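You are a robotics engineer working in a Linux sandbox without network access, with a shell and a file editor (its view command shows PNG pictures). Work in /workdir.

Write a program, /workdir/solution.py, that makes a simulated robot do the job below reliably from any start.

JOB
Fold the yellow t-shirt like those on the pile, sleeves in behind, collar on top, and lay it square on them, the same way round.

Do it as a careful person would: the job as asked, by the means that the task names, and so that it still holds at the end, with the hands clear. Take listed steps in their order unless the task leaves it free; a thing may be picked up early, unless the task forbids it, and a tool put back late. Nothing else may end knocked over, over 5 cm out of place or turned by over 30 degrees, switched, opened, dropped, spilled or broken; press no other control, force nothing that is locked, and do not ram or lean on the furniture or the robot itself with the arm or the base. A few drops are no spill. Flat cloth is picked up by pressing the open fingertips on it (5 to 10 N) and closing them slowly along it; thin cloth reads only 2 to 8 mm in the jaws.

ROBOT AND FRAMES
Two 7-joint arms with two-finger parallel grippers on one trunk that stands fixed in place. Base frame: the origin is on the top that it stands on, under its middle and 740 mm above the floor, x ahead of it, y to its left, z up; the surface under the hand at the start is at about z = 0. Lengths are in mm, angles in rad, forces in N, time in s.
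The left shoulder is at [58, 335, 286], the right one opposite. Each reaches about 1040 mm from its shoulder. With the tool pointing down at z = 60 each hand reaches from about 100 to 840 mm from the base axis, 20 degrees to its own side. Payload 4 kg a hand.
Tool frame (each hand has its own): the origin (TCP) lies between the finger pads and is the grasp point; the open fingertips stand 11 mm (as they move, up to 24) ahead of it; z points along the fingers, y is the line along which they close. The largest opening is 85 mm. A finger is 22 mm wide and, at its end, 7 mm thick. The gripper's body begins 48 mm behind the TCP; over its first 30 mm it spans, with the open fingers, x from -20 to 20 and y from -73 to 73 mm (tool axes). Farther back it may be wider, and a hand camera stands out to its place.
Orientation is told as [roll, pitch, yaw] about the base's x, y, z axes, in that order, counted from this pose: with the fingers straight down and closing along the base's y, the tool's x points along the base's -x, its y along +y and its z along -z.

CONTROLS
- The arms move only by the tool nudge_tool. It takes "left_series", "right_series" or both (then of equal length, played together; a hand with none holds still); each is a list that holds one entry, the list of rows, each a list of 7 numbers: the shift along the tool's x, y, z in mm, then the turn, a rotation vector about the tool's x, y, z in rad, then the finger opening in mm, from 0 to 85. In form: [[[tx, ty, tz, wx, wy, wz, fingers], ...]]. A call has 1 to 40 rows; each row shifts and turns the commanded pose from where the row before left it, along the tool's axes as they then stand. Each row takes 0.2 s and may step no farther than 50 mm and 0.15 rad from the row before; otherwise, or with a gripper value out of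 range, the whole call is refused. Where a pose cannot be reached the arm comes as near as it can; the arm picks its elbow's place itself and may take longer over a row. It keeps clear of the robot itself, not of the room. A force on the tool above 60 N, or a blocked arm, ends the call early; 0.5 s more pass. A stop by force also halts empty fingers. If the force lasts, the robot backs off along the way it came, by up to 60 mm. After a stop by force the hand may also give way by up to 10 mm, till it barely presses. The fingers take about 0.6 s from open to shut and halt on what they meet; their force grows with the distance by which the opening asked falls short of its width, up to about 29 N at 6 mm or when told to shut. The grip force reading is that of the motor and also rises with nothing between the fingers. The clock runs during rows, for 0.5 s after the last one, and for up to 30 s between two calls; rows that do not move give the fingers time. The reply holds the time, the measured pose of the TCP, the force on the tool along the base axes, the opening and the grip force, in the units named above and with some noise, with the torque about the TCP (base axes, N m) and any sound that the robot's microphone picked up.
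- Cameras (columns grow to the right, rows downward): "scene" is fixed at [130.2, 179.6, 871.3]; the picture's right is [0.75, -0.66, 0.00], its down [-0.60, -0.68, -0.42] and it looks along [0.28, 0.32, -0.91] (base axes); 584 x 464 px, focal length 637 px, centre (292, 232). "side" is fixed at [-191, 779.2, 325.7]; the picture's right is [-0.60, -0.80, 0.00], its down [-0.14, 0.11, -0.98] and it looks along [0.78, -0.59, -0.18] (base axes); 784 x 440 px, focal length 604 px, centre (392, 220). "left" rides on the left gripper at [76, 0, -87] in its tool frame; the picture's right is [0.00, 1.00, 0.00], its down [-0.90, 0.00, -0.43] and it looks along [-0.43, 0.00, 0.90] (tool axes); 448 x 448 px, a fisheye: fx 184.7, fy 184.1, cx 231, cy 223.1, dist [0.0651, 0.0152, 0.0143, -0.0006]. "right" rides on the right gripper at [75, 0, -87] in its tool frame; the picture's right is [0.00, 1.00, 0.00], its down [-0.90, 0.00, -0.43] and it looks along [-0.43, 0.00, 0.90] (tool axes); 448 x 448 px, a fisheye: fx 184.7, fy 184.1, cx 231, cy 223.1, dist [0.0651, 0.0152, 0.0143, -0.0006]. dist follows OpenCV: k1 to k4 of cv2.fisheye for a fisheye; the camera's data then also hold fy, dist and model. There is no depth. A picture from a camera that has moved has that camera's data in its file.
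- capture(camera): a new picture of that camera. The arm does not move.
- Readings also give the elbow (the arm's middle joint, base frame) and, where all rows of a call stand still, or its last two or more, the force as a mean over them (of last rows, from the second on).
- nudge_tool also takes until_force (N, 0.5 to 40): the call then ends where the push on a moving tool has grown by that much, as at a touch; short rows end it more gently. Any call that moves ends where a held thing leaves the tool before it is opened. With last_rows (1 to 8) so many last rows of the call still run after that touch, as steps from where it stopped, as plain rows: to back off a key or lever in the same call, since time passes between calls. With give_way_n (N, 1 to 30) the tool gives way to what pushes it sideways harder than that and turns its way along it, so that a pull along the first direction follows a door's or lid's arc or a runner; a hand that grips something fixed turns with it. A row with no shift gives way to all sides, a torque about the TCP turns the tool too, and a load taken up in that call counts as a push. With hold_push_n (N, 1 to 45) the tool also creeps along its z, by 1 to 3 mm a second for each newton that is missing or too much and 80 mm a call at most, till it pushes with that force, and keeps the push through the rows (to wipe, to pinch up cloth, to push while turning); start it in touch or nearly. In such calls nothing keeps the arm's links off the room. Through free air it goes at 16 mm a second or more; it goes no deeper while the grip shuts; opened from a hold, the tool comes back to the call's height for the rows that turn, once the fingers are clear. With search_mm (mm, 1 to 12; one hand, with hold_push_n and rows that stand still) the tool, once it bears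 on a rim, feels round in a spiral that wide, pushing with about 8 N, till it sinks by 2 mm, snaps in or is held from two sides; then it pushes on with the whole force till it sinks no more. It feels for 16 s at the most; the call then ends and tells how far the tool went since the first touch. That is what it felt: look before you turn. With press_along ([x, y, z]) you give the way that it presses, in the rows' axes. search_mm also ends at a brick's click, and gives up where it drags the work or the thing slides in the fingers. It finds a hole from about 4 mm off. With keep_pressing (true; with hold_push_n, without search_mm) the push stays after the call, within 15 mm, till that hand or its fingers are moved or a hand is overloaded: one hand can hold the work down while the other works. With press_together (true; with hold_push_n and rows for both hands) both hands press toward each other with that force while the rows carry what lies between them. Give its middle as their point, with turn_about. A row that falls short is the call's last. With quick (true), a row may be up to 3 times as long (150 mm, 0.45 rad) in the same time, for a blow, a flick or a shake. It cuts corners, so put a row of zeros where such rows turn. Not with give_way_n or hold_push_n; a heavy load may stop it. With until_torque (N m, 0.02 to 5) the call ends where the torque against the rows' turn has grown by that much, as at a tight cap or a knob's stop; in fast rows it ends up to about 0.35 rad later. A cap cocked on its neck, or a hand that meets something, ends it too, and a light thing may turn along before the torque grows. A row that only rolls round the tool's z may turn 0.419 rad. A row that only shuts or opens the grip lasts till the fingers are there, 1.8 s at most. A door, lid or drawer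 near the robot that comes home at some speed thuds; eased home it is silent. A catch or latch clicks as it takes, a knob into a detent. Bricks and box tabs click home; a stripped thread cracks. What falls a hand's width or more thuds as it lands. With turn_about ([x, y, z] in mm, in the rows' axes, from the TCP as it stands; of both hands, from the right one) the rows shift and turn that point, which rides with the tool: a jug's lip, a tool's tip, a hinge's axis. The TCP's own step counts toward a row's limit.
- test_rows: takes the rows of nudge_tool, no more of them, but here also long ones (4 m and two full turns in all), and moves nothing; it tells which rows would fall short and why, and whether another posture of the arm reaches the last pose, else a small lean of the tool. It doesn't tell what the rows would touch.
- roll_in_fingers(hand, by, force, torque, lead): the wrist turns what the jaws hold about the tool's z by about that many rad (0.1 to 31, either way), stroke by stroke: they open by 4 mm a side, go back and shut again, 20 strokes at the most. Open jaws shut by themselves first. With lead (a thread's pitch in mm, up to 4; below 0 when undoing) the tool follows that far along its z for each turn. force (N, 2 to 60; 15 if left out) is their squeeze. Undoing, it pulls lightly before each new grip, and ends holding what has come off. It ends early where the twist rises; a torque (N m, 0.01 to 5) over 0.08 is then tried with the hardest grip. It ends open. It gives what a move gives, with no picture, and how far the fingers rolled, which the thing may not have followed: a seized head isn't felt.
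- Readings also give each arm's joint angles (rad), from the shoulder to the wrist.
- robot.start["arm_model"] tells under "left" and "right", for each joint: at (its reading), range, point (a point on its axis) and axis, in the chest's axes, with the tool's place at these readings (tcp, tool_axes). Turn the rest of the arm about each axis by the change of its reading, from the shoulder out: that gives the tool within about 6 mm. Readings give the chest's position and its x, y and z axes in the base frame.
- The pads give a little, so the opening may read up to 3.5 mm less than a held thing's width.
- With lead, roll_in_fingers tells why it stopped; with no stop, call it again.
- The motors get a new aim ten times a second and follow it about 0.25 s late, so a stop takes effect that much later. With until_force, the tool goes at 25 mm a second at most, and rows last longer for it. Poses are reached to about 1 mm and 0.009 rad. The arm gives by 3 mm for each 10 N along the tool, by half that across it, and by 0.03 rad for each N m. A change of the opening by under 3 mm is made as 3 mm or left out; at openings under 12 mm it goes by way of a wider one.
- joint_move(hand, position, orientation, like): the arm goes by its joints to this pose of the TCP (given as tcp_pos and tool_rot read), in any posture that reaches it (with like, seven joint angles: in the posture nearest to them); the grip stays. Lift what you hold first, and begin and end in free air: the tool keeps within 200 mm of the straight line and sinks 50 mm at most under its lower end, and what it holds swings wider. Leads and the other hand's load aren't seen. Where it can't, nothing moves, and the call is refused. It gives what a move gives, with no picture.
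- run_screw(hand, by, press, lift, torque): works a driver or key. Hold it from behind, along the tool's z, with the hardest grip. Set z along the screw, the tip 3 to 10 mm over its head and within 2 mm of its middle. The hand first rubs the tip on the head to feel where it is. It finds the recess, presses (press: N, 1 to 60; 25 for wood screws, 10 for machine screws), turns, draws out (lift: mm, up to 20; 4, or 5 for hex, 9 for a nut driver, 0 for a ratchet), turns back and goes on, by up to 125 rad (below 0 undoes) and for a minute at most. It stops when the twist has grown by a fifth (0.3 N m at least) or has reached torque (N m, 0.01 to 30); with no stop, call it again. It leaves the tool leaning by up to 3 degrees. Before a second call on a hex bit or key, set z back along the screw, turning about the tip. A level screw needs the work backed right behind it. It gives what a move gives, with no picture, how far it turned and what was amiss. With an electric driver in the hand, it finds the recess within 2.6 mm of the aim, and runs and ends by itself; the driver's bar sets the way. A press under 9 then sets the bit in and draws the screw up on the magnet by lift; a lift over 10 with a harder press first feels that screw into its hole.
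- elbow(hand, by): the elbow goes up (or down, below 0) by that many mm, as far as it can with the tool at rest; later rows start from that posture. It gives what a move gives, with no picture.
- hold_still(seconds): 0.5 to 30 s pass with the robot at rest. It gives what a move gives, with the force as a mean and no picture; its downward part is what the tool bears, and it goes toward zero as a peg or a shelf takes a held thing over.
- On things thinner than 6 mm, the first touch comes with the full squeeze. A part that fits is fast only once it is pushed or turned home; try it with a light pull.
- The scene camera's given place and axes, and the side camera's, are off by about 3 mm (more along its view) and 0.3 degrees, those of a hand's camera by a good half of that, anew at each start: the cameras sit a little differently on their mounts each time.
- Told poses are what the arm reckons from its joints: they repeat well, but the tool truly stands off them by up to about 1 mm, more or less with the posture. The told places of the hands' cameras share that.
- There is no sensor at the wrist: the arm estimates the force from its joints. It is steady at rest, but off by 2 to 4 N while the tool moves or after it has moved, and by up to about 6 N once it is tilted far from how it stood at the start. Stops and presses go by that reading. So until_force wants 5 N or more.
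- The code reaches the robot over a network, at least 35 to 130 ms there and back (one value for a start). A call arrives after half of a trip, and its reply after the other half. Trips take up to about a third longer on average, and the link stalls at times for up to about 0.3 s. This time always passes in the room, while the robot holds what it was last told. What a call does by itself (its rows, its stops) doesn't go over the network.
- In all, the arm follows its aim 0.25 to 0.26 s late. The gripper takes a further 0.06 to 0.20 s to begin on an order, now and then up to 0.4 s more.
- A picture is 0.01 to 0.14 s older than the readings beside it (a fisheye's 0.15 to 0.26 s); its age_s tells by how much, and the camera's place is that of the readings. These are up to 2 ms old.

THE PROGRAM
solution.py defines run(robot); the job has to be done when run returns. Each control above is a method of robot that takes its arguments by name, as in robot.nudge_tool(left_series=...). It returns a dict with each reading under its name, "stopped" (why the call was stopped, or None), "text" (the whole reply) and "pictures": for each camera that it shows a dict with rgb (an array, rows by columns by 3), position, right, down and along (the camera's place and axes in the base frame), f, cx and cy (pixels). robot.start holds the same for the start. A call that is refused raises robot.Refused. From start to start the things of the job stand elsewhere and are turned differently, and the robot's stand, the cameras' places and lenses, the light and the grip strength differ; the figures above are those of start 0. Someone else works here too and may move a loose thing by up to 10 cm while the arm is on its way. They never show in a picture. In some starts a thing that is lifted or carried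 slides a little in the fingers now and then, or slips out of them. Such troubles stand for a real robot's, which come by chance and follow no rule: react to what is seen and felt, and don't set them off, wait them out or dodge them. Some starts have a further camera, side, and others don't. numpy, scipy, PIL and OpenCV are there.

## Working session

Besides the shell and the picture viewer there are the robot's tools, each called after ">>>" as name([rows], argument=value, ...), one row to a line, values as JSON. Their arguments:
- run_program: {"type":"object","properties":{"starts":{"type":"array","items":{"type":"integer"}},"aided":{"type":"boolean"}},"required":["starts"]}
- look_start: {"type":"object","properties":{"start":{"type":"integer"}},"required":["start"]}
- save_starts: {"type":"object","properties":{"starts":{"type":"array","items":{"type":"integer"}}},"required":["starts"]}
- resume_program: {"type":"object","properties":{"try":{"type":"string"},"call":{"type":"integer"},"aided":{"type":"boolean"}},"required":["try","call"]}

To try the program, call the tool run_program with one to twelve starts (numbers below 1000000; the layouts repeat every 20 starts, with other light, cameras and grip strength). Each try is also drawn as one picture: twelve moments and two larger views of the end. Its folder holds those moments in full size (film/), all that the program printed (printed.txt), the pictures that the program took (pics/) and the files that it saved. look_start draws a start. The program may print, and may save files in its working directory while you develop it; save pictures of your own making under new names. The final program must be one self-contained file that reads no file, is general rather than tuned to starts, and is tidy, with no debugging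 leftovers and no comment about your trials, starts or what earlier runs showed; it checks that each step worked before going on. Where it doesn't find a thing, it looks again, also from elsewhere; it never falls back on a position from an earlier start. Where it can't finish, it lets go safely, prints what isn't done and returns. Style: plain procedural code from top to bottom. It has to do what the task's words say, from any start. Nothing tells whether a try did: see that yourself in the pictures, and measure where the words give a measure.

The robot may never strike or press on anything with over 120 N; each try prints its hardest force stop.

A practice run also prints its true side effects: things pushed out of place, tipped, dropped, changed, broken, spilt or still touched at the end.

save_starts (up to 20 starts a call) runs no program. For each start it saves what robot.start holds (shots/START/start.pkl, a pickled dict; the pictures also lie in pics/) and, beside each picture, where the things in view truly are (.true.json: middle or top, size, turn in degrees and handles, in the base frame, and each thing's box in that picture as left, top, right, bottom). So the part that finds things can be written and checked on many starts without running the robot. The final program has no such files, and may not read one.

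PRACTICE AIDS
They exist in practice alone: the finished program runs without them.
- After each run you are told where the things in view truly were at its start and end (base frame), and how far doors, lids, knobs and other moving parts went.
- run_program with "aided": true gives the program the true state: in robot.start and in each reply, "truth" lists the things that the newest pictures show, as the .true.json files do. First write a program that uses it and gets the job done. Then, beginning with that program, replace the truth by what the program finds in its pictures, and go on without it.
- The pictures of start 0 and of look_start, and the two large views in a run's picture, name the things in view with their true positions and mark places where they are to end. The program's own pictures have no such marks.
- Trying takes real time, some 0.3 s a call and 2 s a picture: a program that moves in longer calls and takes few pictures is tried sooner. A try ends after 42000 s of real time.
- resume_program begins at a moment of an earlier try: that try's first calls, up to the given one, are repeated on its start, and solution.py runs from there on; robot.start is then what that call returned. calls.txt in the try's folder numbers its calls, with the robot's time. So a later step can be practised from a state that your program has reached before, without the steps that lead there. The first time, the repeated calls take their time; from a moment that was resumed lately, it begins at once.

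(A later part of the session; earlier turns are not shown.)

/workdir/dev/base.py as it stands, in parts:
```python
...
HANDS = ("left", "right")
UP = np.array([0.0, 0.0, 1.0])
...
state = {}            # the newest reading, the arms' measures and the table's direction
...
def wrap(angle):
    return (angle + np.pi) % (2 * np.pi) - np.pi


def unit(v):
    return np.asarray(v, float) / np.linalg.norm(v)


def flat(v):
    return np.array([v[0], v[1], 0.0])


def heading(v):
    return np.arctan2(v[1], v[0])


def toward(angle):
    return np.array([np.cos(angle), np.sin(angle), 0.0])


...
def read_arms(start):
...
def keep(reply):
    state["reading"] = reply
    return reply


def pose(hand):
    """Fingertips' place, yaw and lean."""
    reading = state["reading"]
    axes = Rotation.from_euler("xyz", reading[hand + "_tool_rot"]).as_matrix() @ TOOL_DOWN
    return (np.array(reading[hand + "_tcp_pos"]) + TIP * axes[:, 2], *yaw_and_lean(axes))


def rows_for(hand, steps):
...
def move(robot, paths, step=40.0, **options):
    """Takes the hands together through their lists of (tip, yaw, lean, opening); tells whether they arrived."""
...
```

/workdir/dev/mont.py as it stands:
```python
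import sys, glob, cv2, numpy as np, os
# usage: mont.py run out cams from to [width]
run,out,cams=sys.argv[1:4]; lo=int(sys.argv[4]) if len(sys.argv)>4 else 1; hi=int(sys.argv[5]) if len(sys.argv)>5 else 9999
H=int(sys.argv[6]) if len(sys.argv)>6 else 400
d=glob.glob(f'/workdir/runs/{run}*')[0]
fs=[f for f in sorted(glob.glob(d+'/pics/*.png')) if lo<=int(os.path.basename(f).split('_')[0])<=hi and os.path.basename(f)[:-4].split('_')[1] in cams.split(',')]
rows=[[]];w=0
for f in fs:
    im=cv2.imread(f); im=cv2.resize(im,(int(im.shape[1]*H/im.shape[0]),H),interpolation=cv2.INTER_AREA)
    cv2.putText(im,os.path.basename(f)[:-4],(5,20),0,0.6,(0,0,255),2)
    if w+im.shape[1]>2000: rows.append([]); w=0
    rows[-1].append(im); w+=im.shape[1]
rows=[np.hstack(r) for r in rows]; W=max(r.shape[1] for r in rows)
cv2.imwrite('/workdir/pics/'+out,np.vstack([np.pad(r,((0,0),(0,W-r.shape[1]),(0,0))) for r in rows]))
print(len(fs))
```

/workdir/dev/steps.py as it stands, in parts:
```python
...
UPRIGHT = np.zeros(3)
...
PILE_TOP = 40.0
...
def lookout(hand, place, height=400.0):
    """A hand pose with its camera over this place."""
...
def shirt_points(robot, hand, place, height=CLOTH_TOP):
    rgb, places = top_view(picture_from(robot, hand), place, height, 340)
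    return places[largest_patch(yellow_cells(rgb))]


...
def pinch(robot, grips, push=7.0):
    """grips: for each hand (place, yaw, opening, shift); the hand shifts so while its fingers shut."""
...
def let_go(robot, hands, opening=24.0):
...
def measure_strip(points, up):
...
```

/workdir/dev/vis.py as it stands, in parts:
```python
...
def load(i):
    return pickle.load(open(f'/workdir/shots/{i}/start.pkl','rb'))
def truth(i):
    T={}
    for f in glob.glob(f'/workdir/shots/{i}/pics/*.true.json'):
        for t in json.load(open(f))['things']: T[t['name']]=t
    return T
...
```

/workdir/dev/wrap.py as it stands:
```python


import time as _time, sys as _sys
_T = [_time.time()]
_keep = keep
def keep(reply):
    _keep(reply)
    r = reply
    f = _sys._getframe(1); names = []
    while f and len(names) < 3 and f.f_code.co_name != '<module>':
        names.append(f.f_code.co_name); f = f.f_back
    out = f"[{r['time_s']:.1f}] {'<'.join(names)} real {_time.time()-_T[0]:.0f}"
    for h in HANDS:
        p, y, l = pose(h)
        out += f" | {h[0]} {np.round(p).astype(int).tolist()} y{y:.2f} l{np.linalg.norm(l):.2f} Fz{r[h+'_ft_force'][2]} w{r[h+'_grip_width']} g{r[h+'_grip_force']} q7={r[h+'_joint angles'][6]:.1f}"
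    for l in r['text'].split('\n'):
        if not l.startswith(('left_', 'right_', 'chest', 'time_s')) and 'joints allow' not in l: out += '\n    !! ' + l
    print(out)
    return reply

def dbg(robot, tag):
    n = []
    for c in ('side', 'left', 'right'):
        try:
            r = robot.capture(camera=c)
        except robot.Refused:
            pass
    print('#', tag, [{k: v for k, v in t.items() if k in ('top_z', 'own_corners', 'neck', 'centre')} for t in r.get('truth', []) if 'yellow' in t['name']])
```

View /workdir/pics/lay.png

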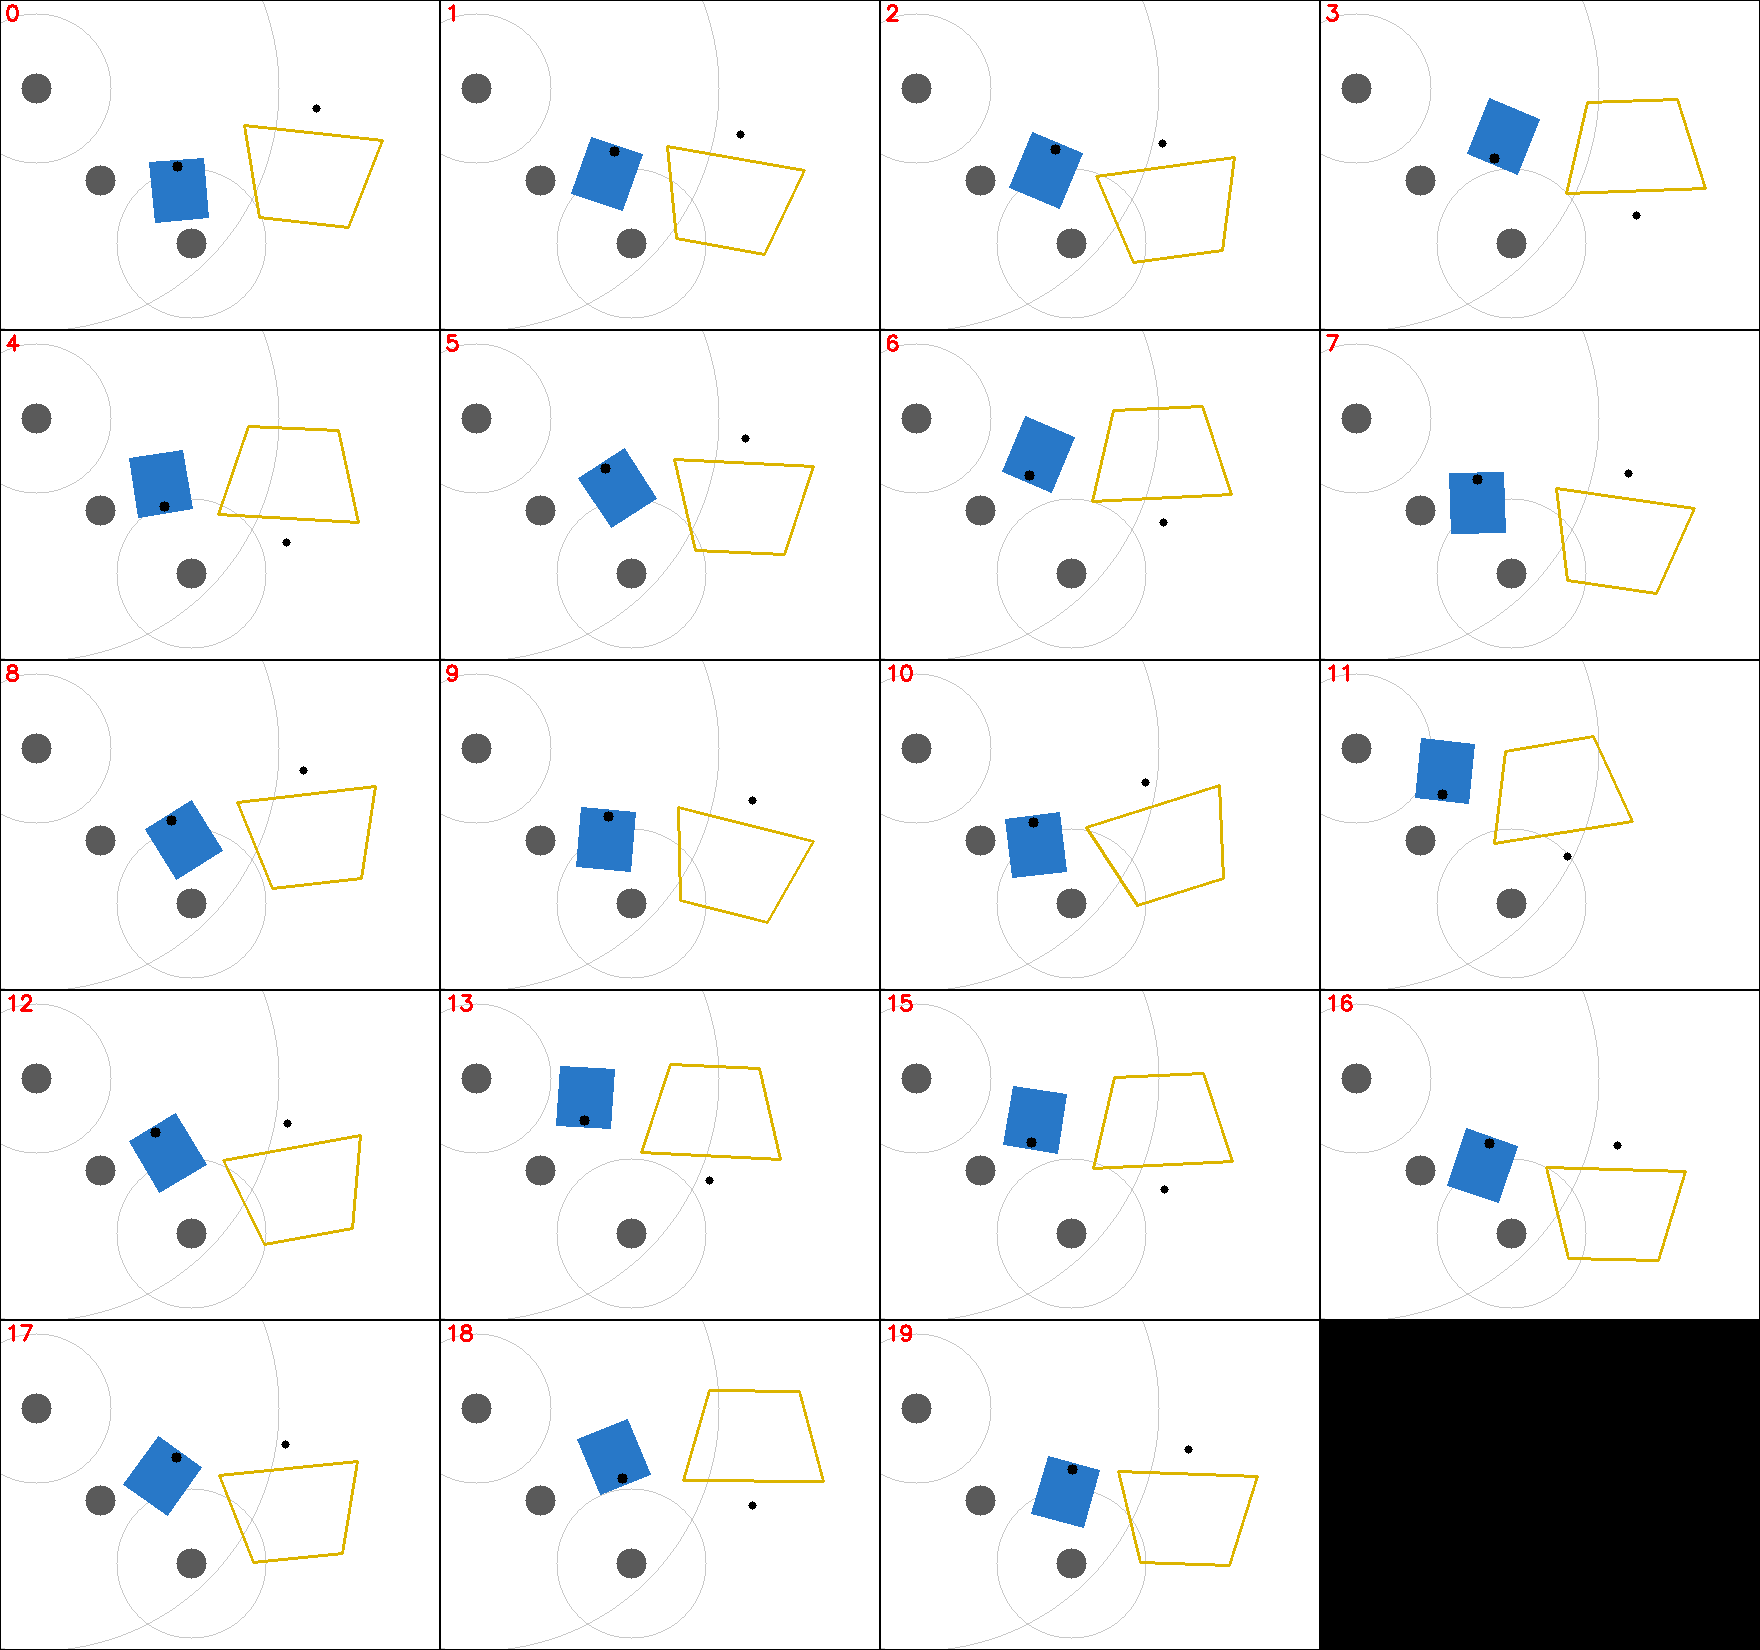

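```bash
cd /workdir; python3 - <<'E'
import sys; sys.path.insert(0,'dev')
from vis import load, truth
import numpy as np
s=load(1)
print(s['arm_model']['left']); print(s.keys())
print(truth(14))
import base as b
b.read_arms(s); print(b.state)
E
cat runs/005_start1/calls.txt | head -30; ls runs/005_start1 runs/005_start1/film
```

```text
{'at': [-0.38537, 0.33266, 0.34505, 1.52001, -0.11467, 1.30778, -2.4], 'range': [[-3.05433, 3.05433], [-2.19911, 2.19911], [-3.05433, 3.05433], [0.03491, 2.53073], [-3.05433, 3.05433], [-2.04204, 2.04204], [-3.05433, 3.05433]], 'point': [[60.0, 330.0, -128.3], [58.0, 335.0, 0.0], [119.3, 366.7, 198.9], [187.1, 387.7, 397.0], [339.5, 519.1, 342.4], [415.0, 588.1, 314.9], [415.3, 588.1, 147.5]], 'axis': [[0.0, 0.0, -1.0], [-0.3758, 0.9267, 0.0], [0.3026, 0.1227, 0.9452], [-0.65, 0.7519, 0.1105], [0.7116, 0.6532, -0.2589], [-0.6762, 0.7367, 0.0], [0.0008, 0.0007, -1.0]], 'slides': [False, False, False, False, False, False, False], 'tcp': [415.4, 588.2, 5.4], 'tool_axes': [[-1.0, -0.0011, -0.0008], [-0.0011, 1.0, 0.0007], [0.0008, 0.0007, -1.0]]}
dict_keys(['stopped', 'text', 'time_s', 'left_tcp_pos', 'left_tool_rot', 'left_ft_force', 'left_wrist_torque', 'left_grip_width', 'left_grip_force', 'left_joint angles', 'left_elbow', 'right_tcp_pos', 'right_tool_rot', 'right_ft_force', 'right_wrist_torque', 'right_grip_width', 'right_grip_force', 'right_joint angles', 'right_elbow', 'chest position', 'chest axes', 'pictures', 'arm_model'])
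{'yellow t-shirt': {'name': 'yellow t-shirt', 'centre': [303.0, -176.0, 2.0], 'corners': [[371.0, 40.0, 4.0], [109.0, -58.0, 3.0], [354.0, -397.0, 3.0], [529.0, -178.0, 2.0]], 'top_z': 9.0, 'own_corners': [[529.0, -178.0, 2.0], [371.0, 40.0, 4.0], [109.0, -58.0, 3.0], [354.0, -397.0, 3.0]], 'lies_open': 1.0, 'neck': [172.0, -270.0, 2.0], 'box': [42, -14, 248, 184]}}
{'left': {'shoulder': array([ 59.9, 330.1, 285.6]), 'upper': np.float64(420.77678167883744), 'fore': np.float64(314.3866727455221), 'wrist': np.float64(333.50027463638867), 'bow': 2.04204, 'shortest': np.float64(243.2406008138646), 'sense': -1.0}, 'right': {'shoulder': array([  59.9, -329.9,  285.6]), 'upper': np.float64(420.76626528275773), 'fore': np.float64(314.47802784932367), 'wrist': np.float64(333.50016155084637), 'bow': 2.04204, 'shortest': np.float64(243.22218516309314), 'sense': 1.0}}
1 3.6 s nudge_tool
2 3.7 s capture
3 8.8 s nudge_tool
4 9.9 s hold_still
5 10.0 s capture
6 13.1 s nudge_tool
7 17.1 s nudge_tool
8 18.1 s nudge_tool
9 20.8 s nudge_tool
10 21.9 s hold_still
11 22.0 s capture
12 27.5 s nudge_tool
13 30.9 s nudge_tool
14 32.5 s nudge_tool
15 41.7 s nudge_tool
16 43.8 s nudge_tool
17 43.9 s capture
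18 44.0 s capture
19 44.1 s capture
20 50.0 s nudge_tool
21 50.1 s capture
22 50.2 s capture
23 50.3 s capture
24 55.0 s nudge_tool
25 55.1 s capture
26 55.2 s capture
27 55.4 s capture
28 58.1 s nudge_tool
29 61.2 s nudge_tool
30 62.3 s hold_still
runs/005_start1:
calls.txt
film
film.png
pics
printed.txt
solution.py

runs/005_start1/film:
00_0s.png
01_17s.png
02_28s.png
03_50s.png
04_61s.png
05_69s.png
06_81s.png
07_87s.png
08_100s.png
09_114s.png
10_125s.png
11_139s.png
```

View /workdir/shots/14/pics/000_scene.png

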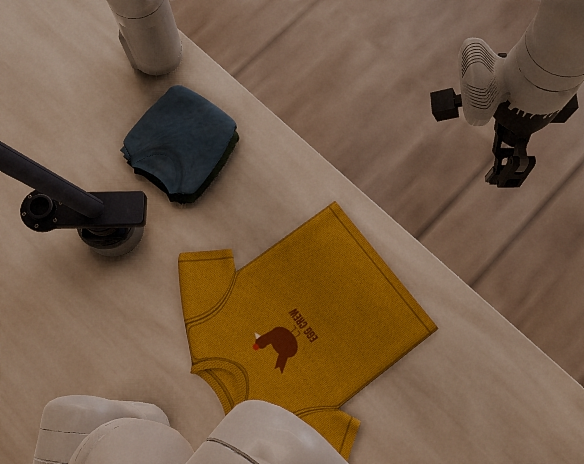

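```bash
cd /workdir; cat > dev/k1.py <<'E'

def run(robot):
    keep(robot.start); read_arms(robot.start)
    A,B=unit((1,1,0)),unit((1,-1,0))
    near,far='left','right'
    Z=np.zeros(3)
    for name,mid,wayang in (('pick',400*A+180*B,25),('pile',200*A+110*B,90)):
        way=np.cos(np.radians(wayang))*A+np.sin(np.radians(wayang))*B
        bar=np.sin(np.radians(wayang))*A-np.cos(np.radians(wayang))*B   # toward the near hand
        for cams in ('inin','farin'):
          for s in (0.15,0.25,0.35,0.45):
            yn=heading(-bar) if cams=='inin' else heading(bar); yf=heading(bar)
            if cams=='farin' and name=='pick': continue
            ok=move(robot,{near:[(mid+125*bar+100*UP,yn,s*bar,34)],far:[(mid-125*bar+100*UP,yf,-s*bar,34)]})
            steps={near:[(mid+g*bar+100*UP,yn,s*bar,34) for g in range(120,29,-5)],far:[(mid-g*bar+100*UP,yf,-s*bar,34) for g in range(120,29,-5)]}
            r=keep(robot.nudge_tool(**{h+'_series':[rows_for(h,steps[h])] for h in HANDS}))
            print('RESULT',name,cams,s,ok,'gap',np.linalg.norm(pose(near)[0]-pose(far)[0]).round())
            if s in(0.25,0.35): robot.capture(camera='side')
E
cat dev/base.py dev/k1.py dev/wrap.py > solution.py
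```

```text
(no output)
```

>>> run_program(starts=[1], aided=true)

```text
start 1: the program ran to its end; ended at 88 s after 30 calls; force stops 3, the hardest at 71 N; side effects: none; picture: runs/006_start1/film.png
truly, at the start (base frame, mm): yellow t-shirt middle [390.0, 419.0, 2.0], its own corners (two of the hem, then the upper outer ends) [[319.0, 634.0, 2.0], [164.0, 414.0, 4.0], [342.0, 198.0, 3.0], [582.0, 540.0, 3.0]], the middle of its top edge [522.0, 327.0, 2.0], 100% lying open; folded blue t-shirt middle [155.0, 129.0, 30.0], turned -116.0 degrees; folded green t-shirt middle [168.0, 133.0, 10.0], turned -119.0 degrees
truly, at the end (base frame, mm): yellow t-shirt middle [390.0, 419.0, 2.0], its own corners (two of the hem, then the upper outer ends) [[319.0, 634.0, 2.0], [164.0, 414.0, 4.0], [342.0, 198.0, 3.0], [582.0, 540.0, 3.0]], the middle of its top edge [522.0, 327.0, 2.0], 100% lying open; folded blue t-shirt middle [155.0, 129.0, 30.0], turned -116.0 degrees; folded green t-shirt middle [168.0, 133.0, 10.0], turned -119.0 degrees
[176, 19, 100] y0.79 l0.31 Fz16.9 w34.4 g0.0 q7=-0.1
    !! stops so far: 3, the hardest at 71 N
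RESULT pile inin 0.25 True gap 101.0
[43.7] move<run real 36 | l [301, 146, 112] y-2.37 l0.26 Fz1.1 w34.4 g0.1 q7=1.6 | r [153, -2, 105] y0.78 l0.30 Fz0.1 w34.4 g0.0 q7=-0.2
    !! stops so far: 3, the hardest at 71 N
[48.1] run real 40 | l [246, 87, 100] y-2.35 l0.42 Fz0.0 w34.4 g0.0 q7=1.5 | r [194, 37, 101] y0.79 l0.42 Fz1.3 w34.4 g0.1 q7=-0.1
    !! stops so far: 3, the hardest at 71 N
RESULT pile inin 0.35 False gap 72.0
[49.5] move<run real 41 | l [303, 149, 106] y-2.37 l0.38 Fz1.4 w34.4 g0.0 q7=1.7 | r [135, -19, 105] y0.78 l0.38 Fz-0.5 w34.4 g0.1 q7=-0.3
    !! stops so far: 3, the hardest at 71 N
[58.8] run real 48 | l [241, 85, 100] y-2.36 l0.46 Fz2.1 w34.4 g0.0 q7=1.5 | r [197, 43, 101] y0.79 l0.46 Fz0.1 w34.4 g0.0 q7=-2.0
    !! stops so far: 3, the hardest at 71 N
RESULT pile inin 0.45 False gap 61.0
[64.6] move<run real 53 | l [306, 152, 100] y0.79 l0.14 Fz-0.8 w34.4 g0.1 q7=-1.1 | r [131, -24, 100] y0.79 l0.14 Fz0.4 w34.4 g0.0 q7=-1.4
    !! stops so far: 3, the hardest at 71 N
[69.0] run real 56 | l [245, 85, 104] y0.86 l0.25 Fz0.5 w34.4 g0.0 q7=-1.2 | r [184, 26, 100] y0.80 l0.23 Fz1.3 w34.4 g0.1 q7=-1.3
    !! stops so far: 3, the hardest at 71 N
RESULT pile farin 0.15 True gap 85.0
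[70.2] move<run real 57 | l [309, 147, 106] y0.71 l0.15 Fz0.7 w34.4 g0.0 q7=-1.0 | r [143, -7, 107] y0.77 l0.17 Fz0.7 w34.4 g0.0 q7=-1.4
    !! stops so far: 3, the hardest at 71 N
[74.7] run real 61 | l [246, 87, 102] y0.79 l0.29 Fz2.2 w34.4 g0.1 q7=-1.1 | r [194, 37, 100] y0.79 l0.28 Fz-1.1 w34.4 g0.2 q7=-1.4
    !! stops so far: 3, the hardest at 71 N
RESULT pile farin 0.25 False gap 72.0
[76.0] move<run real 63 | l [302, 150, 101] y0.78 l0.31 Fz0.6 w34.4 g0.1 q7=-0.8 | r [133, -19, 103] y0.78 l0.32 Fz-0.1 w34.4 g0.0 q7=-1.8
    !! stops so far: 3, the hardest at 71 N
[80.4] run real 66 | l [240, 85, 100] y0.78 l0.35 Fz0.9 w34.4 g0.0 q7=-1.0 | r [199, 42, 98] y0.79 l0.34 Fz0.3 w34.4 g0.1 q7=-1.6
    !! stops so far: 3, the hardest at 71 N
RESULT pile farin 0.35 True gap 59.0
[83.9] move<run real 69 | l [308, 153, 100] y0.79 l0.45 Fz0.8 w34.4 g0.0 q7=-0.7 | r [130, -24, 101] y0.79 l0.46 Fz0.8 w34.4 g0.2 q7=-2.5
    !! stops so far: 3, the hardest at 71 N
[88.3] run real 73 | l [241, 85, 100] y0.78 l0.45 Fz0.9 w34.4 g0.1 q7=-0.8 | r [199, 42, 99] y0.78 l0.45 Fz-0.7 w34.4 g0.2 q7=-2.1
    !! stops so far: 3, the hardest at 71 N
RESULT pile farin 0.45 True gap 60.0
```

```bash
cd /workdir; cut -c1-260 runs/006_start1/printed.txt | head -50; python3 dev/mont.py 006_start1 m.png side 1 100 400
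```

```text
[0.0] run real 0 | l [415, 588, 267] y-3.14 l0.00 Fz0.0 w85.1 g0.0 q7=-2.4 | r [368, 73, 264] y-3.14 l0.00 Fz0.0 w85.1 g0.0 q7=2.2
[7.5] move<run real 6 | l [367, 274, 99] y-1.22 l0.15 Fz-0.6 w34.4 g0.1 q7=1.0 | r [453, 38, 99] y1.92 l0.15 Fz0.3 w34.4 g0.1 q7=1.5
[11.6] run real 9 | l [389, 185, 101] y-1.17 l0.34 Fz-0.3 w34.4 g0.1 q7=1.0 | r [442, 81, 104] y1.92 l0.30 Fz0.3 w34.4 g0.1 q7=1.6
    !! stops so far: 1, the hardest at 68 N
    !! stopped in row 18 (left hand): the force on the tool passed its limit at 68 N (the readings are from after the stop) (hand on the other arm); the commanded pose is now the measured one
RESULT pick inin 0.15 True gap 116.0
[13.0] move<run real 10 | l [366, 276, 105] y-1.23 l0.19 Fz0.7 w34.4 g0.1 q7=1.1 | r [451, 36, 100] y1.90 l0.20 Fz0.8 w34.4 g0.1 q7=1.5
    !! stops so far: 1, the hardest at 68 N
[17.6] run real 14 | l [391, 165, 98] y-1.17 l0.45 Fz-1.1 w34.4 g0.1 q7=1.0 | r [433, 91, 101] y1.92 l0.39 Fz-1.3 w34.4 g0.0 q7=1.6
    !! stops so far: 2, the hardest at 68 N
    !! stopped in row 19 (right hand): the force on the tool passed its limit at 63 N (the readings are from after the stop) (hand on the other arm); the commanded pose is now the measured one
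RESULT pick inin 0.25 True gap 85.0
[19.1] move<run real 16 | l [365, 275, 105] y-1.22 l0.30 Fz1.2 w34.4 g0.0 q7=1.2 | r [454, 35, 102] y1.89 l0.30 Fz-0.6 w34.4 g0.1 q7=1.6
    !! stops so far: 2, the hardest at 68 N
[23.5] run real 19 | l [402, 188, 101] y-1.22 l0.41 Fz-0.2 w34.4 g0.1 q7=1.1 | r [427, 119, 102] y1.92 l0.41 Fz1.2 w34.4 g0.0 q7=1.6
    !! stops so far: 2, the hardest at 68 N
RESULT pick inin 0.35 True gap 73.0
[24.8] move<run real 21 | l [366, 268, 104] y-1.23 l0.39 Fz0.5 w34.4 g0.0 q7=1.3 | r [445, 46, 104] y1.93 l0.39 Fz0.1 w34.4 g0.1 q7=1.7
    !! stops so far: 2, the hardest at 68 N
[29.2] run real 24 | l [400, 184, 99] y-1.22 l0.45 Fz1.5 w34.4 g0.0 q7=1.2 | r [422, 127, 100] y1.92 l0.46 Fz0.0 w34.4 g0.1 q7=1.6
    !! the right forearm leant on something, up to 12 N
    !! stops so far: 2, the hardest at 68 N
RESULT pick inin 0.45 False gap 62.0
[32.3] move<run real 27 | l [308, 151, 100] y-2.36 l0.15 Fz-1.0 w34.4 g0.1 q7=1.5 | r [130, -25, 100] y0.79 l0.15 Fz-0.2 w34.4 g0.0 q7=-0.1
    !! stops so far: 2, the hardest at 68 N
[36.7] run real 30 | l [247, 90, 96] y-2.35 l0.30 Fz-0.1 w34.4 g0.0 q7=1.4 | r [151, 3, 101] y0.79 l0.21 Fz-0.1 w34.4 g0.0 q7=-0.1
    !! stops so far: 3, the hardest at 71 N
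    !! stopped in row 19 (left hand): the force on the tool passed its limit at 71 N (the readings are from after the stop) (hand on the other arm); the commanded pose is now the measured one
RESULT pile inin 0.15 True gap 129.0
[38.0] move<run real 31 | l [308, 153, 103] y-2.35 l0.23 Fz0.1 w34.4 g0.1 q7=1.5 | r [129, -27, 100] y0.79 l0.21 Fz0.3 w34.4 g0.1 q7=-0.2
    !! stops so far: 3, the hardest at 71 N
[42.4] run real 35 | l [248, 90, 96] y-2.35 l0.34 Fz-15.2 w34.4 g0.0 q7=1.4 | r [176, 19, 100] y0.79 l0.31 Fz16.9 w34.4 g0.0 q7=-0.1
    !! stops so far: 3, the hardest at 71 N
RESULT pile inin 0.25 True gap 101.0
[43.7] move<run real 36 | l [301, 146, 112] y-2.37 l0.26 Fz1.1 w34.4 g0.1 q7=1.6 | r [153, -2, 105] y0.78 l0.30 Fz0.1 w34.4 g0.0 q7=-0.2
    !! stops so far: 3, the hardest at 71 N
[48.1] run real 40 | l [246, 87, 100] y-2.35 l0.42 Fz0.0 w34.4 g0.0 q7=1.5 | r [194, 37, 101] y0.79 l0.42 Fz1.3 w34.4 g0.1 q7=-0.1
    !! stops so far: 3, the hardest at 71 N
RESULT pile inin 0.35 False gap 72.0
[49.5] move<run real 41 | l [303, 149, 106] y-2.37 l0.38 Fz1.4 w34.4 g0.0 q7=1.7 | r [135, -19, 105] y0.78 l0.38 Fz-0.5 w34.4 g0.1 q7=-0.3
    !! stops so far: 3, the hardest at 71 N
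[58.8] run real 48 | l [241, 85, 100] y-2.36 l0.46 Fz2.1 w34.4 g0.0 q7=1.5 | r [197, 43, 101] y0.79 l0.46 Fz0.1 w34.4 g0.0 q7=-2.0
    !! stops so far: 3, the hardest at 71 N
RESULT pile inin 0.45 False gap 61.0
[64.6] move<run real 53 | l [306, 152, 100] y0.79 l0.14 Fz-0.8 w34.4 g0.1 q7=-1.1 | r [131, -24, 100] y0.79 l0.14 Fz0.4 w34.4 g0.0 q7=-1.4
    !! stops so far: 3, the hardest at 71 N
[69.0] run real 56 | l [245, 85, 104] y0.86 l0.25 Fz0.5 w34.4 g0.0 q7=-1.2 | r [184, 26, 100] y0.80 l0.23 Fz1.3 w34.4 g0.1 q7=-1.3
    !! stops so far: 3, the hardest at 71 N
RESULT pile farin 0.15 True gap 85.0
[70.2] move<run real 57 | l [309, 147, 106] y0.71 l0.15 Fz0.7 w34.4 g0.0 q7=-1.0 | r [143, -7, 107] y0.77 l0.17 Fz0.7 w34.4 g0.0 q7=-1.4
6
```

View /workdir/pics/m.png

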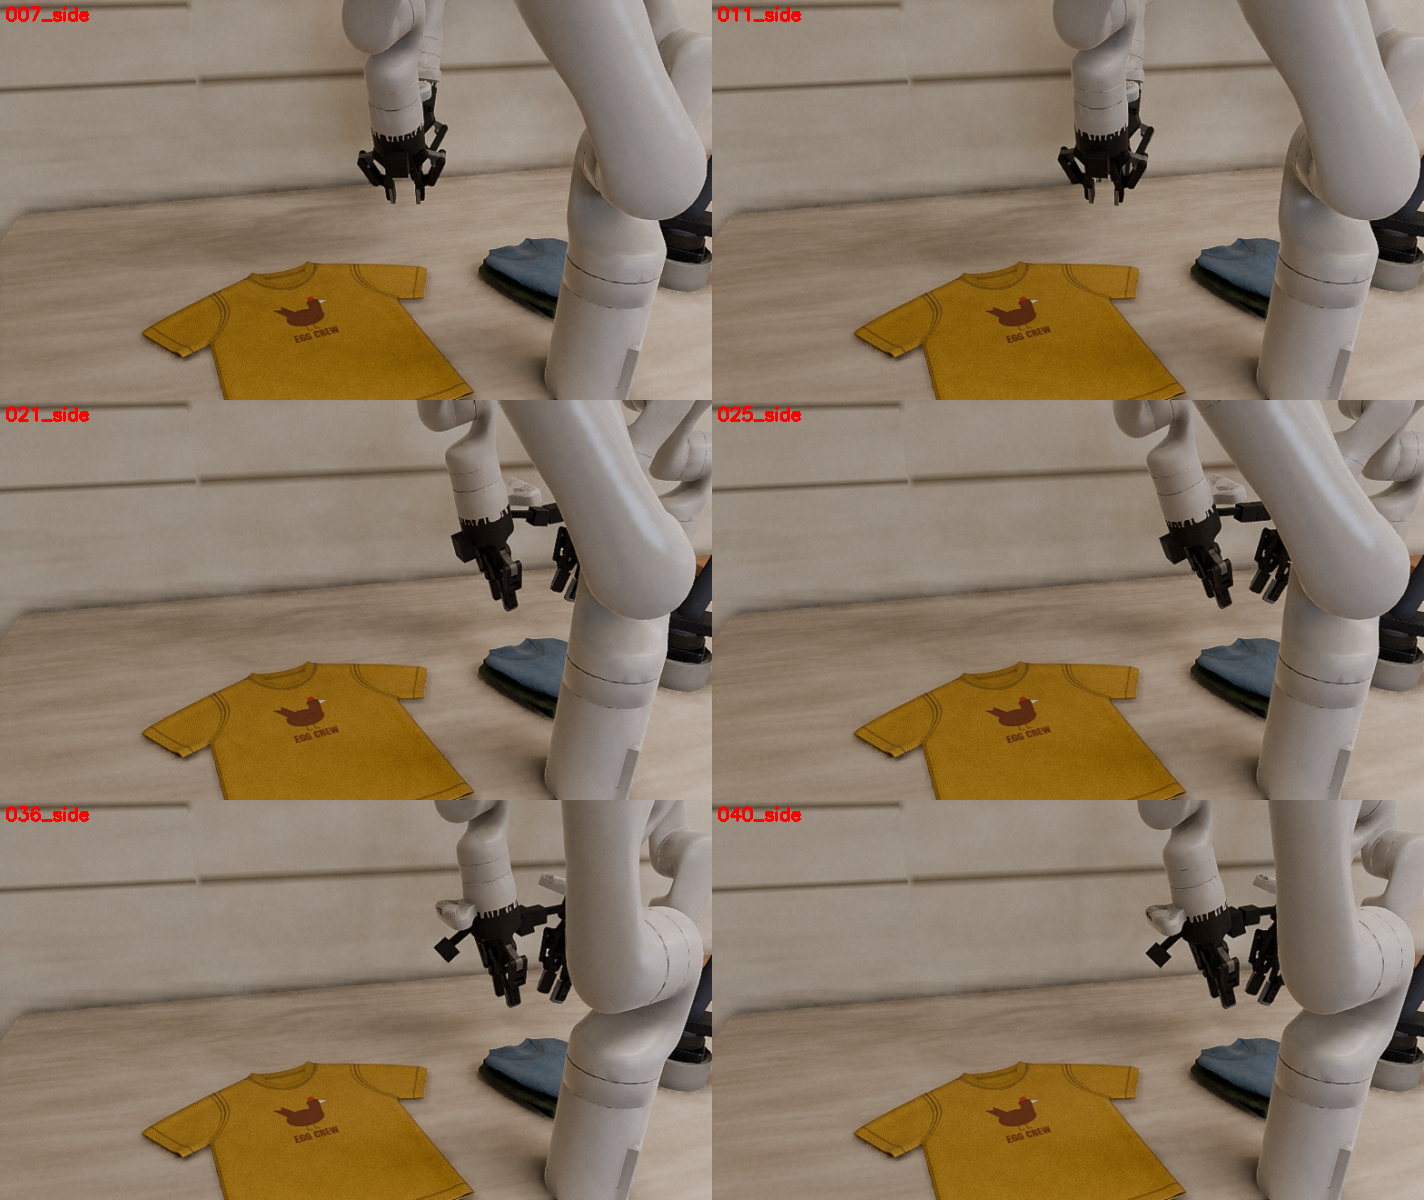

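```bash
cd /workdir; grep -n hold_still runs/005_start3/calls.txt runs/005_start6/calls.txt; grep -h '^pile\|^bundle' runs/005_start3/printed.txt runs/005_start6/printed.txt
cat > dev/resume.py <<'E'

def dev_setup(robot, sign):
    for hand, s in (("left", 1), ("right", -1)):
        state[hand] = dict(shoulder=np.array([59.9, 330.0 * s, 285.6]), upper=420.8, fore=314.4, wrist=333.5, bow=2.042, shortest=243.2, sense=-s)
    keep(robot.hold_still(seconds=0.5))
    state["near"], state["far"] = HANDS if sign > 0 else HANDS[::-1]
    state["along"], state["across"] = unit((1, sign, 0)), unit((1, -sign, 0))
    state["table"] = (-237, 322)
    state["rest"] = {state["near"]: state["along"], state["far"]: state["along"]}

def dev_pile(x, y, deg):
    up = toward(np.radians(deg + 90))
    return dict(middle=np.array([x, y, 0.0]), up=up, right=np.cross(up, UP), width=152, length=164)
E
cat > dev/x1.py <<'E'

def run(robot):
    dev_setup(robot, -1)
    six = robot.start["time_s"] < 90
    pile = dev_pile(242, -6, 112) if six else dev_pile(272, -84, 113)
    hand, other = "right", "left"
    move(robot, {other: [(np.array([330, 450, 250.]), 0.3, UPRIGHT, 85)]})
    bundle = measure_strip(shirt_points(robot, hand, np.array([462, -400, 0]), 15), unit((0.39, -0.92, 0)))
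    print(bundle)
    up = bundle["up"]
    bite, opening = 28.0, 44.0
    spot = bundle["middle"] + (bundle["low"] + bite - opening / 2) * up
    yaw = heading(up) + np.pi / 2
    turn = wrap(heading(-pile["up"]) - heading(up))
    move(robot, {hand: [(spot + 120 * UP, yaw, UPRIGHT, opening)]})
    pinch(robot, {hand: (spot, yaw, opening, (opening / 2 - 3) * up)}, push=8)
    dbg(robot, 'bundle pinched')
    hang = bundle["high"] - bundle["low"] - 15
    tip = flat(pose(hand)[0])
    move(robot, {hand: [(tip + 5 * up + 50 * UP, yaw, UPRIGHT, 0)]}, step=25)
    dbg(robot, 'low lift')
    move(robot, {hand: [(tip + 35 * up + 120 * UP, yaw, UPRIGHT, 0), (tip + 70 * up + (hang + 70) * UP, yaw, UPRIGHT, 0)]}, step=25)
    dbg(robot, 'bundle hangs')
    way = -pile["up"]
    goal = pile["middle"] + (89 - 12) * way
    hover = goal - (hang + 35) * way
    top = PILE_TOP
    move(robot, {hand: [(hover + (hang + top + 25) * UP, yaw + turn, UPRIGHT, 0)]}, step=25)
    dbg(robot, 'over pile')
    keys = [(hover + (hang + top - 5) * UP, 0), (hover + 50 * way + (hang + top - 15) * UP, 0.05), (hover + 100 * way + (hang + top - 45) * UP, 0.15)]
    move(robot, {hand: [(p, yaw + turn, l * way, 0) for p, l in keys]}, step=20)
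    dbg(robot, 'dragging')
    keys = [(goal - 40 * way + (top + 65) * UP, 0.3), (goal + (top + 18) * UP, 0.5)]
    move(robot, {hand: [(p, yaw + turn, l * way, 0) for p, l in keys]}, step=20)
    dbg(robot, 'on pile')
    let_go(robot, [hand], 36)
    move(robot, {hand: [lookout(hand, pile["middle"], 330)]})
    dbg(robot, 'END')
E
cat dev/base.py dev/steps.py dev/resume.py dev/x1.py dev/wrap.py > solution.py
```

```text
runs/005_start3/calls.txt:4:4 10.2 s hold_still
runs/005_start3/calls.txt:10:10 18.7 s hold_still
runs/005_start3/calls.txt:30:30 55.0 s hold_still
runs/005_start3/calls.txt:48:48 75.6 s hold_still
runs/005_start3/calls.txt:69:69 93.4 s hold_still
runs/005_start6/calls.txt:4:4 10.4 s hold_still
runs/005_start6/calls.txt:24:24 46.7 s hold_still
runs/005_start6/calls.txt:42:42 68.2 s hold_still
runs/005_start6/calls.txt:63:63 85.9 s hold_still
pile {'middle': array([273.8758557 , -82.98805414,  -0.        ]), 'up': array([-0.92350469, -0.38358712,  0.        ]), 'right': array([-0.38358712,  0.92350469,  0.        ]), 'width': np.float64(151.97693924032052), 'length': np.float64(163.86726028576214), 'dent': np.float64(6.4372643331589074)}
bundle {'middle': array([ 462.28405837, -405.88687224,    0.        ]), 'up': array([ 0.39479871, -0.91876764,  0.        ]), 'right': array([-0.91876764, -0.39479871,  0.        ]), 'width': np.float64(156.38958906495844), 'low': np.float64(-82.78255509104258), 'high': np.float64(83.49441155863506), 'top': np.float64(93.33785388740091), 'bottom': np.float64(-83.8217125221738), 'wide': np.float64(161.33117763476145)}
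pile {'middle': array([246.45744657,  -2.55807639,  -0.        ]), 'up': array([-0.92060781, -0.39048848,  0.        ]), 'right': array([-0.39048848,  0.92060781,  0.        ]), 'width': np.float64(150.41626767872526), 'length': np.float64(162.07763749463584), 'dent': np.float64(6.458983564976336)}
bundle {'middle': array([ 460.71391401, -400.24952224,    0.        ]), 'up': array([ 0.3760787 , -0.92658773,  0.        ]), 'right': array([-0.92658773, -0.3760787 ,  0.        ]), 'width': np.float64(149.46219260429416), 'low': np.float64(-83.93832598274932), 'high': np.float64(81.39612045672682), 'top': np.float64(92.50205986424129), 'bottom': np.float64(-84.47868268838573), 'wide': np.float64(153.18944736611405)}
```

```bash
cd /workdir; python3 - <<'E'
s=open('dev/wrap.py').read()
s=s.replace(""" g{r[h+'_grip_force']} q7={r[h+'_joint angles'][6]:.1f}\"""",""" q137={r[h+'_joint angles'][0]:.1f},{r[h+'_joint angles'][2]:.1f},{r[h+'_joint angles'][6]:.1f}\"""")
s=s.replace("and 'joints allow' not in l","and 'joints allow' not in l and 'so far' not in l")
open('dev/wrap.py','w').write(s)
E
cat dev/base.py dev/steps.py dev/resume.py dev/x1.py dev/wrap.py > solution.py
```

```text
(no output)
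```

>>> resume_program(try="005_start3", call=69, aided=true)

```text
start 3: the program ran to its end; ended at 123 s after 34 calls; force stops 0; side effects: none; picture: runs/007_start3/film.png
truly, at the start (base frame, mm): yellow t-shirt middle [495.0, -416.0, 2.0], its own corners (two of the hem, then the upper outer ends) [[717.0, -375.0, 2.0], [520.0, -191.0, 4.0], [282.0, -338.0, 3.0], [588.0, -623.0, 3.0]], the middle of its top edge [385.0, -534.0, 2.0], 100% lying open; folded blue t-shirt middle [269.0, -84.0, 30.0], turned 113.0 degrees; folded green t-shirt middle [260.0, -87.0, 10.0], turned 110.0 degrees
truly, at the end (base frame, mm): yellow t-shirt middle [238.0, -100.0, 56.0], its own corners (two of the hem, then the upper outer ends) [[235.0, -142.0, 42.0], [188.0, -58.0, 42.0], [195.0, -157.0, 39.0], [197.0, -100.0, 41.0]], the middle of its top edge [181.0, -129.0, 6.0], 27% lying open; folded blue t-shirt middle [269.0, -84.0, 30.0], turned 113.0 degrees; folded green t-shirt middle [260.0, -87.0, 10.0], turned 110.0 degrees
.0, 11.0], [420.0, -444.0, 5.0], [484.0, -402.0, 13.0]], 'neck': [483.0, -490.0, 2.0]}]
[105.7] move<run real 695 | l [331, 450, 250] y0.29 l0.00 Fz0.9 w85.1 q137=0.3,0.7,0.1 | r [441, -358, 47] y0.40 l0.01 Fz0.0 w4.0 q137=2.3,1.9,-0.5
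# low lift [{'centre': [459.0, -405.0, 18.0], 'top_z': 62.0, 'own_corners': [[468.0, -464.0, 6.0], [513.0, -463.0, 10.0], [420.0, -446.0, 5.0], [484.0, -404.0, 13.0]], 'neck': [484.0, -492.0, 2.0]}]
[108.6] move<run real 733 | l [331, 450, 250] y0.30 l0.00 Fz1.1 w85.1 q137=0.3,0.7,0.1 | r [469, -416, 222] y0.41 l0.00 Fz-2.0 w4.0 q137=2.0,1.6,-0.1
# bundle hangs [{'centre': [466.0, -418.0, 140.0], 'top_z': 237.0, 'own_corners': [[453.0, -467.0, 77.0], [523.0, -422.0, 61.0], [425.0, -413.0, 90.0], [493.0, -428.0, 104.0]], 'neck': [464.0, -421.0, 43.0]}]
[113.0] move<run real 782 | l [331, 450, 250] y0.29 l0.00 Fz1.0 w85.1 q137=0.3,0.7,0.1 | r [169, -128, 217] y1.97 l0.01 Fz-0.9 w3.5 q137=2.7,1.1,0.2
# over pile [{'centre': [169.0, -127.0, 131.0], 'top_z': 231.0, 'own_corners': [[231.0, -132.0, 71.0], [175.0, -60.0, 55.0], [158.0, -162.0, 77.0], [184.0, -101.0, 93.0]], 'neck': [173.0, -125.0, 37.0]}]
[115.6] move<run real 817 | l [331, 450, 250] y0.29 l0.00 Fz1.0 w85.1 q137=0.3,0.7,0.1 | r [264, -87, 147] y1.97 l0.15 Fz1.6 w3.5 q137=3.0,1.7,0.4
# dragging [{'centre': [223.0, -107.0, 79.0], 'top_z': 161.0, 'own_corners': [[235.0, -142.0, 42.0], [183.0, -60.0, 42.0], [189.0, -156.0, 33.0], [195.0, -100.0, 41.0]], 'neck': [179.0, -126.0, 3.0]}]
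[117.7] move<run real 850 | l [331, 450, 250] y0.30 l0.00 Fz0.9 w85.1 q137=0.3,0.7,0.1 | r [297, -75, 116] y1.97 l0.26 Fz-0.3 w3.5 q137=3.1,1.6,0.2
    !! right hand out of reach, approached as far as the arm can: row 4 (row 4: joint 1 at its end (1 is at the shoulder); short by 16.0 mm and 0.035 rad)
# on pile [{'centre': [238.0, -102.0, 68.0], 'top_z': 129.0, 'own_corners': [[235.0, -142.0, 42.0], [188.0, -58.0, 42.0], [194.0, -156.0, 41.0], [197.0, -99.0, 41.0]], 'neck': [179.0, -128.0, 10.0]}]
[120.5] move<let_go<run real 878 | l [331, 450, 250] y0.30 l0.00 Fz1.1 w85.1 q137=0.3,0.7,0.1 | r [286, -78, 225] y1.97 l0.01 Fz-0.3 w35.5 q137=2.9,1.3,0.1
[122.9] move<run real 880 | l [331, 450, 250] y0.30 l0.00 Fz1.0 w85.1 q137=0.3,0.7,0.1 | r [223, -142, 220] y0.85 l0.01 Fz-0.6 w85.1 q137=2.5,1.2,-0.7
# END [{'centre': [238.0, -100.0, 56.0], 'top_z': 92.0, 'own_corners': [[235.0, -142.0, 42.0], [188.0, -58.0, 42.0], [195.0, -157.0, 39.0], [197.0, -100.0, 41.0]], 'neck': [181.0, -129.0, 6.0]}]
```

```bash
cd /workdir; cut -c1-240 runs/007_start3/printed.txt | head -12; python3 dev/mont.py 007_start3 m.png side,right 82 200 400
```

```text
[94.5] dev_setup<run real 606 | l [329, 61, 300] y-0.78 l0.00 Fz0.0 w85.1 q137=0.9,0.2,0.0 | r [388, -394, 289] y-0.19 l0.00 Fz-0.3 w85.1 q137=1.7,1.4,-0.6
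[97.9] move<run real 608 | l [331, 450, 250] y0.29 l0.00 Fz1.0 w85.1 q137=0.3,0.7,0.1 | r [387, -394, 289] y-0.19 l0.00 Fz-0.2 w85.1 q137=1.7,1.4,-0.6
{'middle': array([ 462.47874116, -406.0606072 ,    0.        ]), 'up': array([ 0.39454689, -0.91887581,  0.        ]), 'right': array([-0.91887581, -0.39454689,  0.        ]), 'width': np.float64(157.70906080181868), 'low': np.float64(-83.4
[99.8] move<run real 611 | l [331, 450, 250] y0.30 l0.00 Fz0.9 w85.1 q137=0.3,0.7,0.1 | r [432, -335, 120] y0.41 l0.01 Fz-0.8 w44.5 q137=2.2,1.7,-0.5
[101.2] move<pinch<run real 619 | l [331, 450, 250] y0.30 l0.00 Fz1.1 w85.1 q137=0.3,0.7,0.1 | r [432, -335, 6] y0.40 l0.00 Fz1.7 w44.5 q137=2.4,2.0,-0.7
[104.4] pinch<run real 674 | l [331, 450, 250] y0.30 l0.00 Fz1.0 w85.1 q137=0.3,0.7,0.1 | r [441, -351, 6] y0.40 l0.01 Fz8.7 w4.0 q137=2.3,2.0,-0.6
# bundle pinched [{'centre': [459.0, -401.0, 11.0], 'top_z': 41.0, 'own_corners': [[467.0, -462.0, 6.0], [513.0, -461.0, 11.0], [420.0, -444.0, 5.0], [484.0, -402.0, 13.0]], 'neck': [483.0, -490.0, 2.0]}]
[105.7] move<run real 695 | l [331, 450, 250] y0.29 l0.00 Fz0.9 w85.1 q137=0.3,0.7,0.1 | r [441, -358, 47] y0.40 l0.01 Fz0.0 w4.0 q137=2.3,1.9,-0.5
# low lift [{'centre': [459.0, -405.0, 18.0], 'top_z': 62.0, 'own_corners': [[468.0, -464.0, 6.0], [513.0, -463.0, 10.0], [420.0, -446.0, 5.0], [484.0, -404.0, 13.0]], 'neck': [484.0, -492.0, 2.0]}]
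[108.6] move<run real 733 | l [331, 450, 250] y0.30 l0.00 Fz1.1 w85.1 q137=0.3,0.7,0.1 | r [469, -416, 222] y0.41 l0.00 Fz-2.0 w4.0 q137=2.0,1.6,-0.1
# bundle hangs [{'centre': [466.0, -418.0, 140.0], 'top_z': 237.0, 'own_corners': [[453.0, -467.0, 77.0], [523.0, -422.0, 61.0], [425.0, -413.0, 90.0], [493.0, -428.0, 104.0]], 'neck': [464.0, -421.0, 43.0]}]
[113.0] move<run real 782 | l [331, 450, 250] y0.29 l0.00 Fz1.0 w85.1 q137=0.3,0.7,0.1 | r [169, -128, 217] y1.97 l0.01 Fz-0.9 w3.5 q137=2.7,1.1,0.2
15
```

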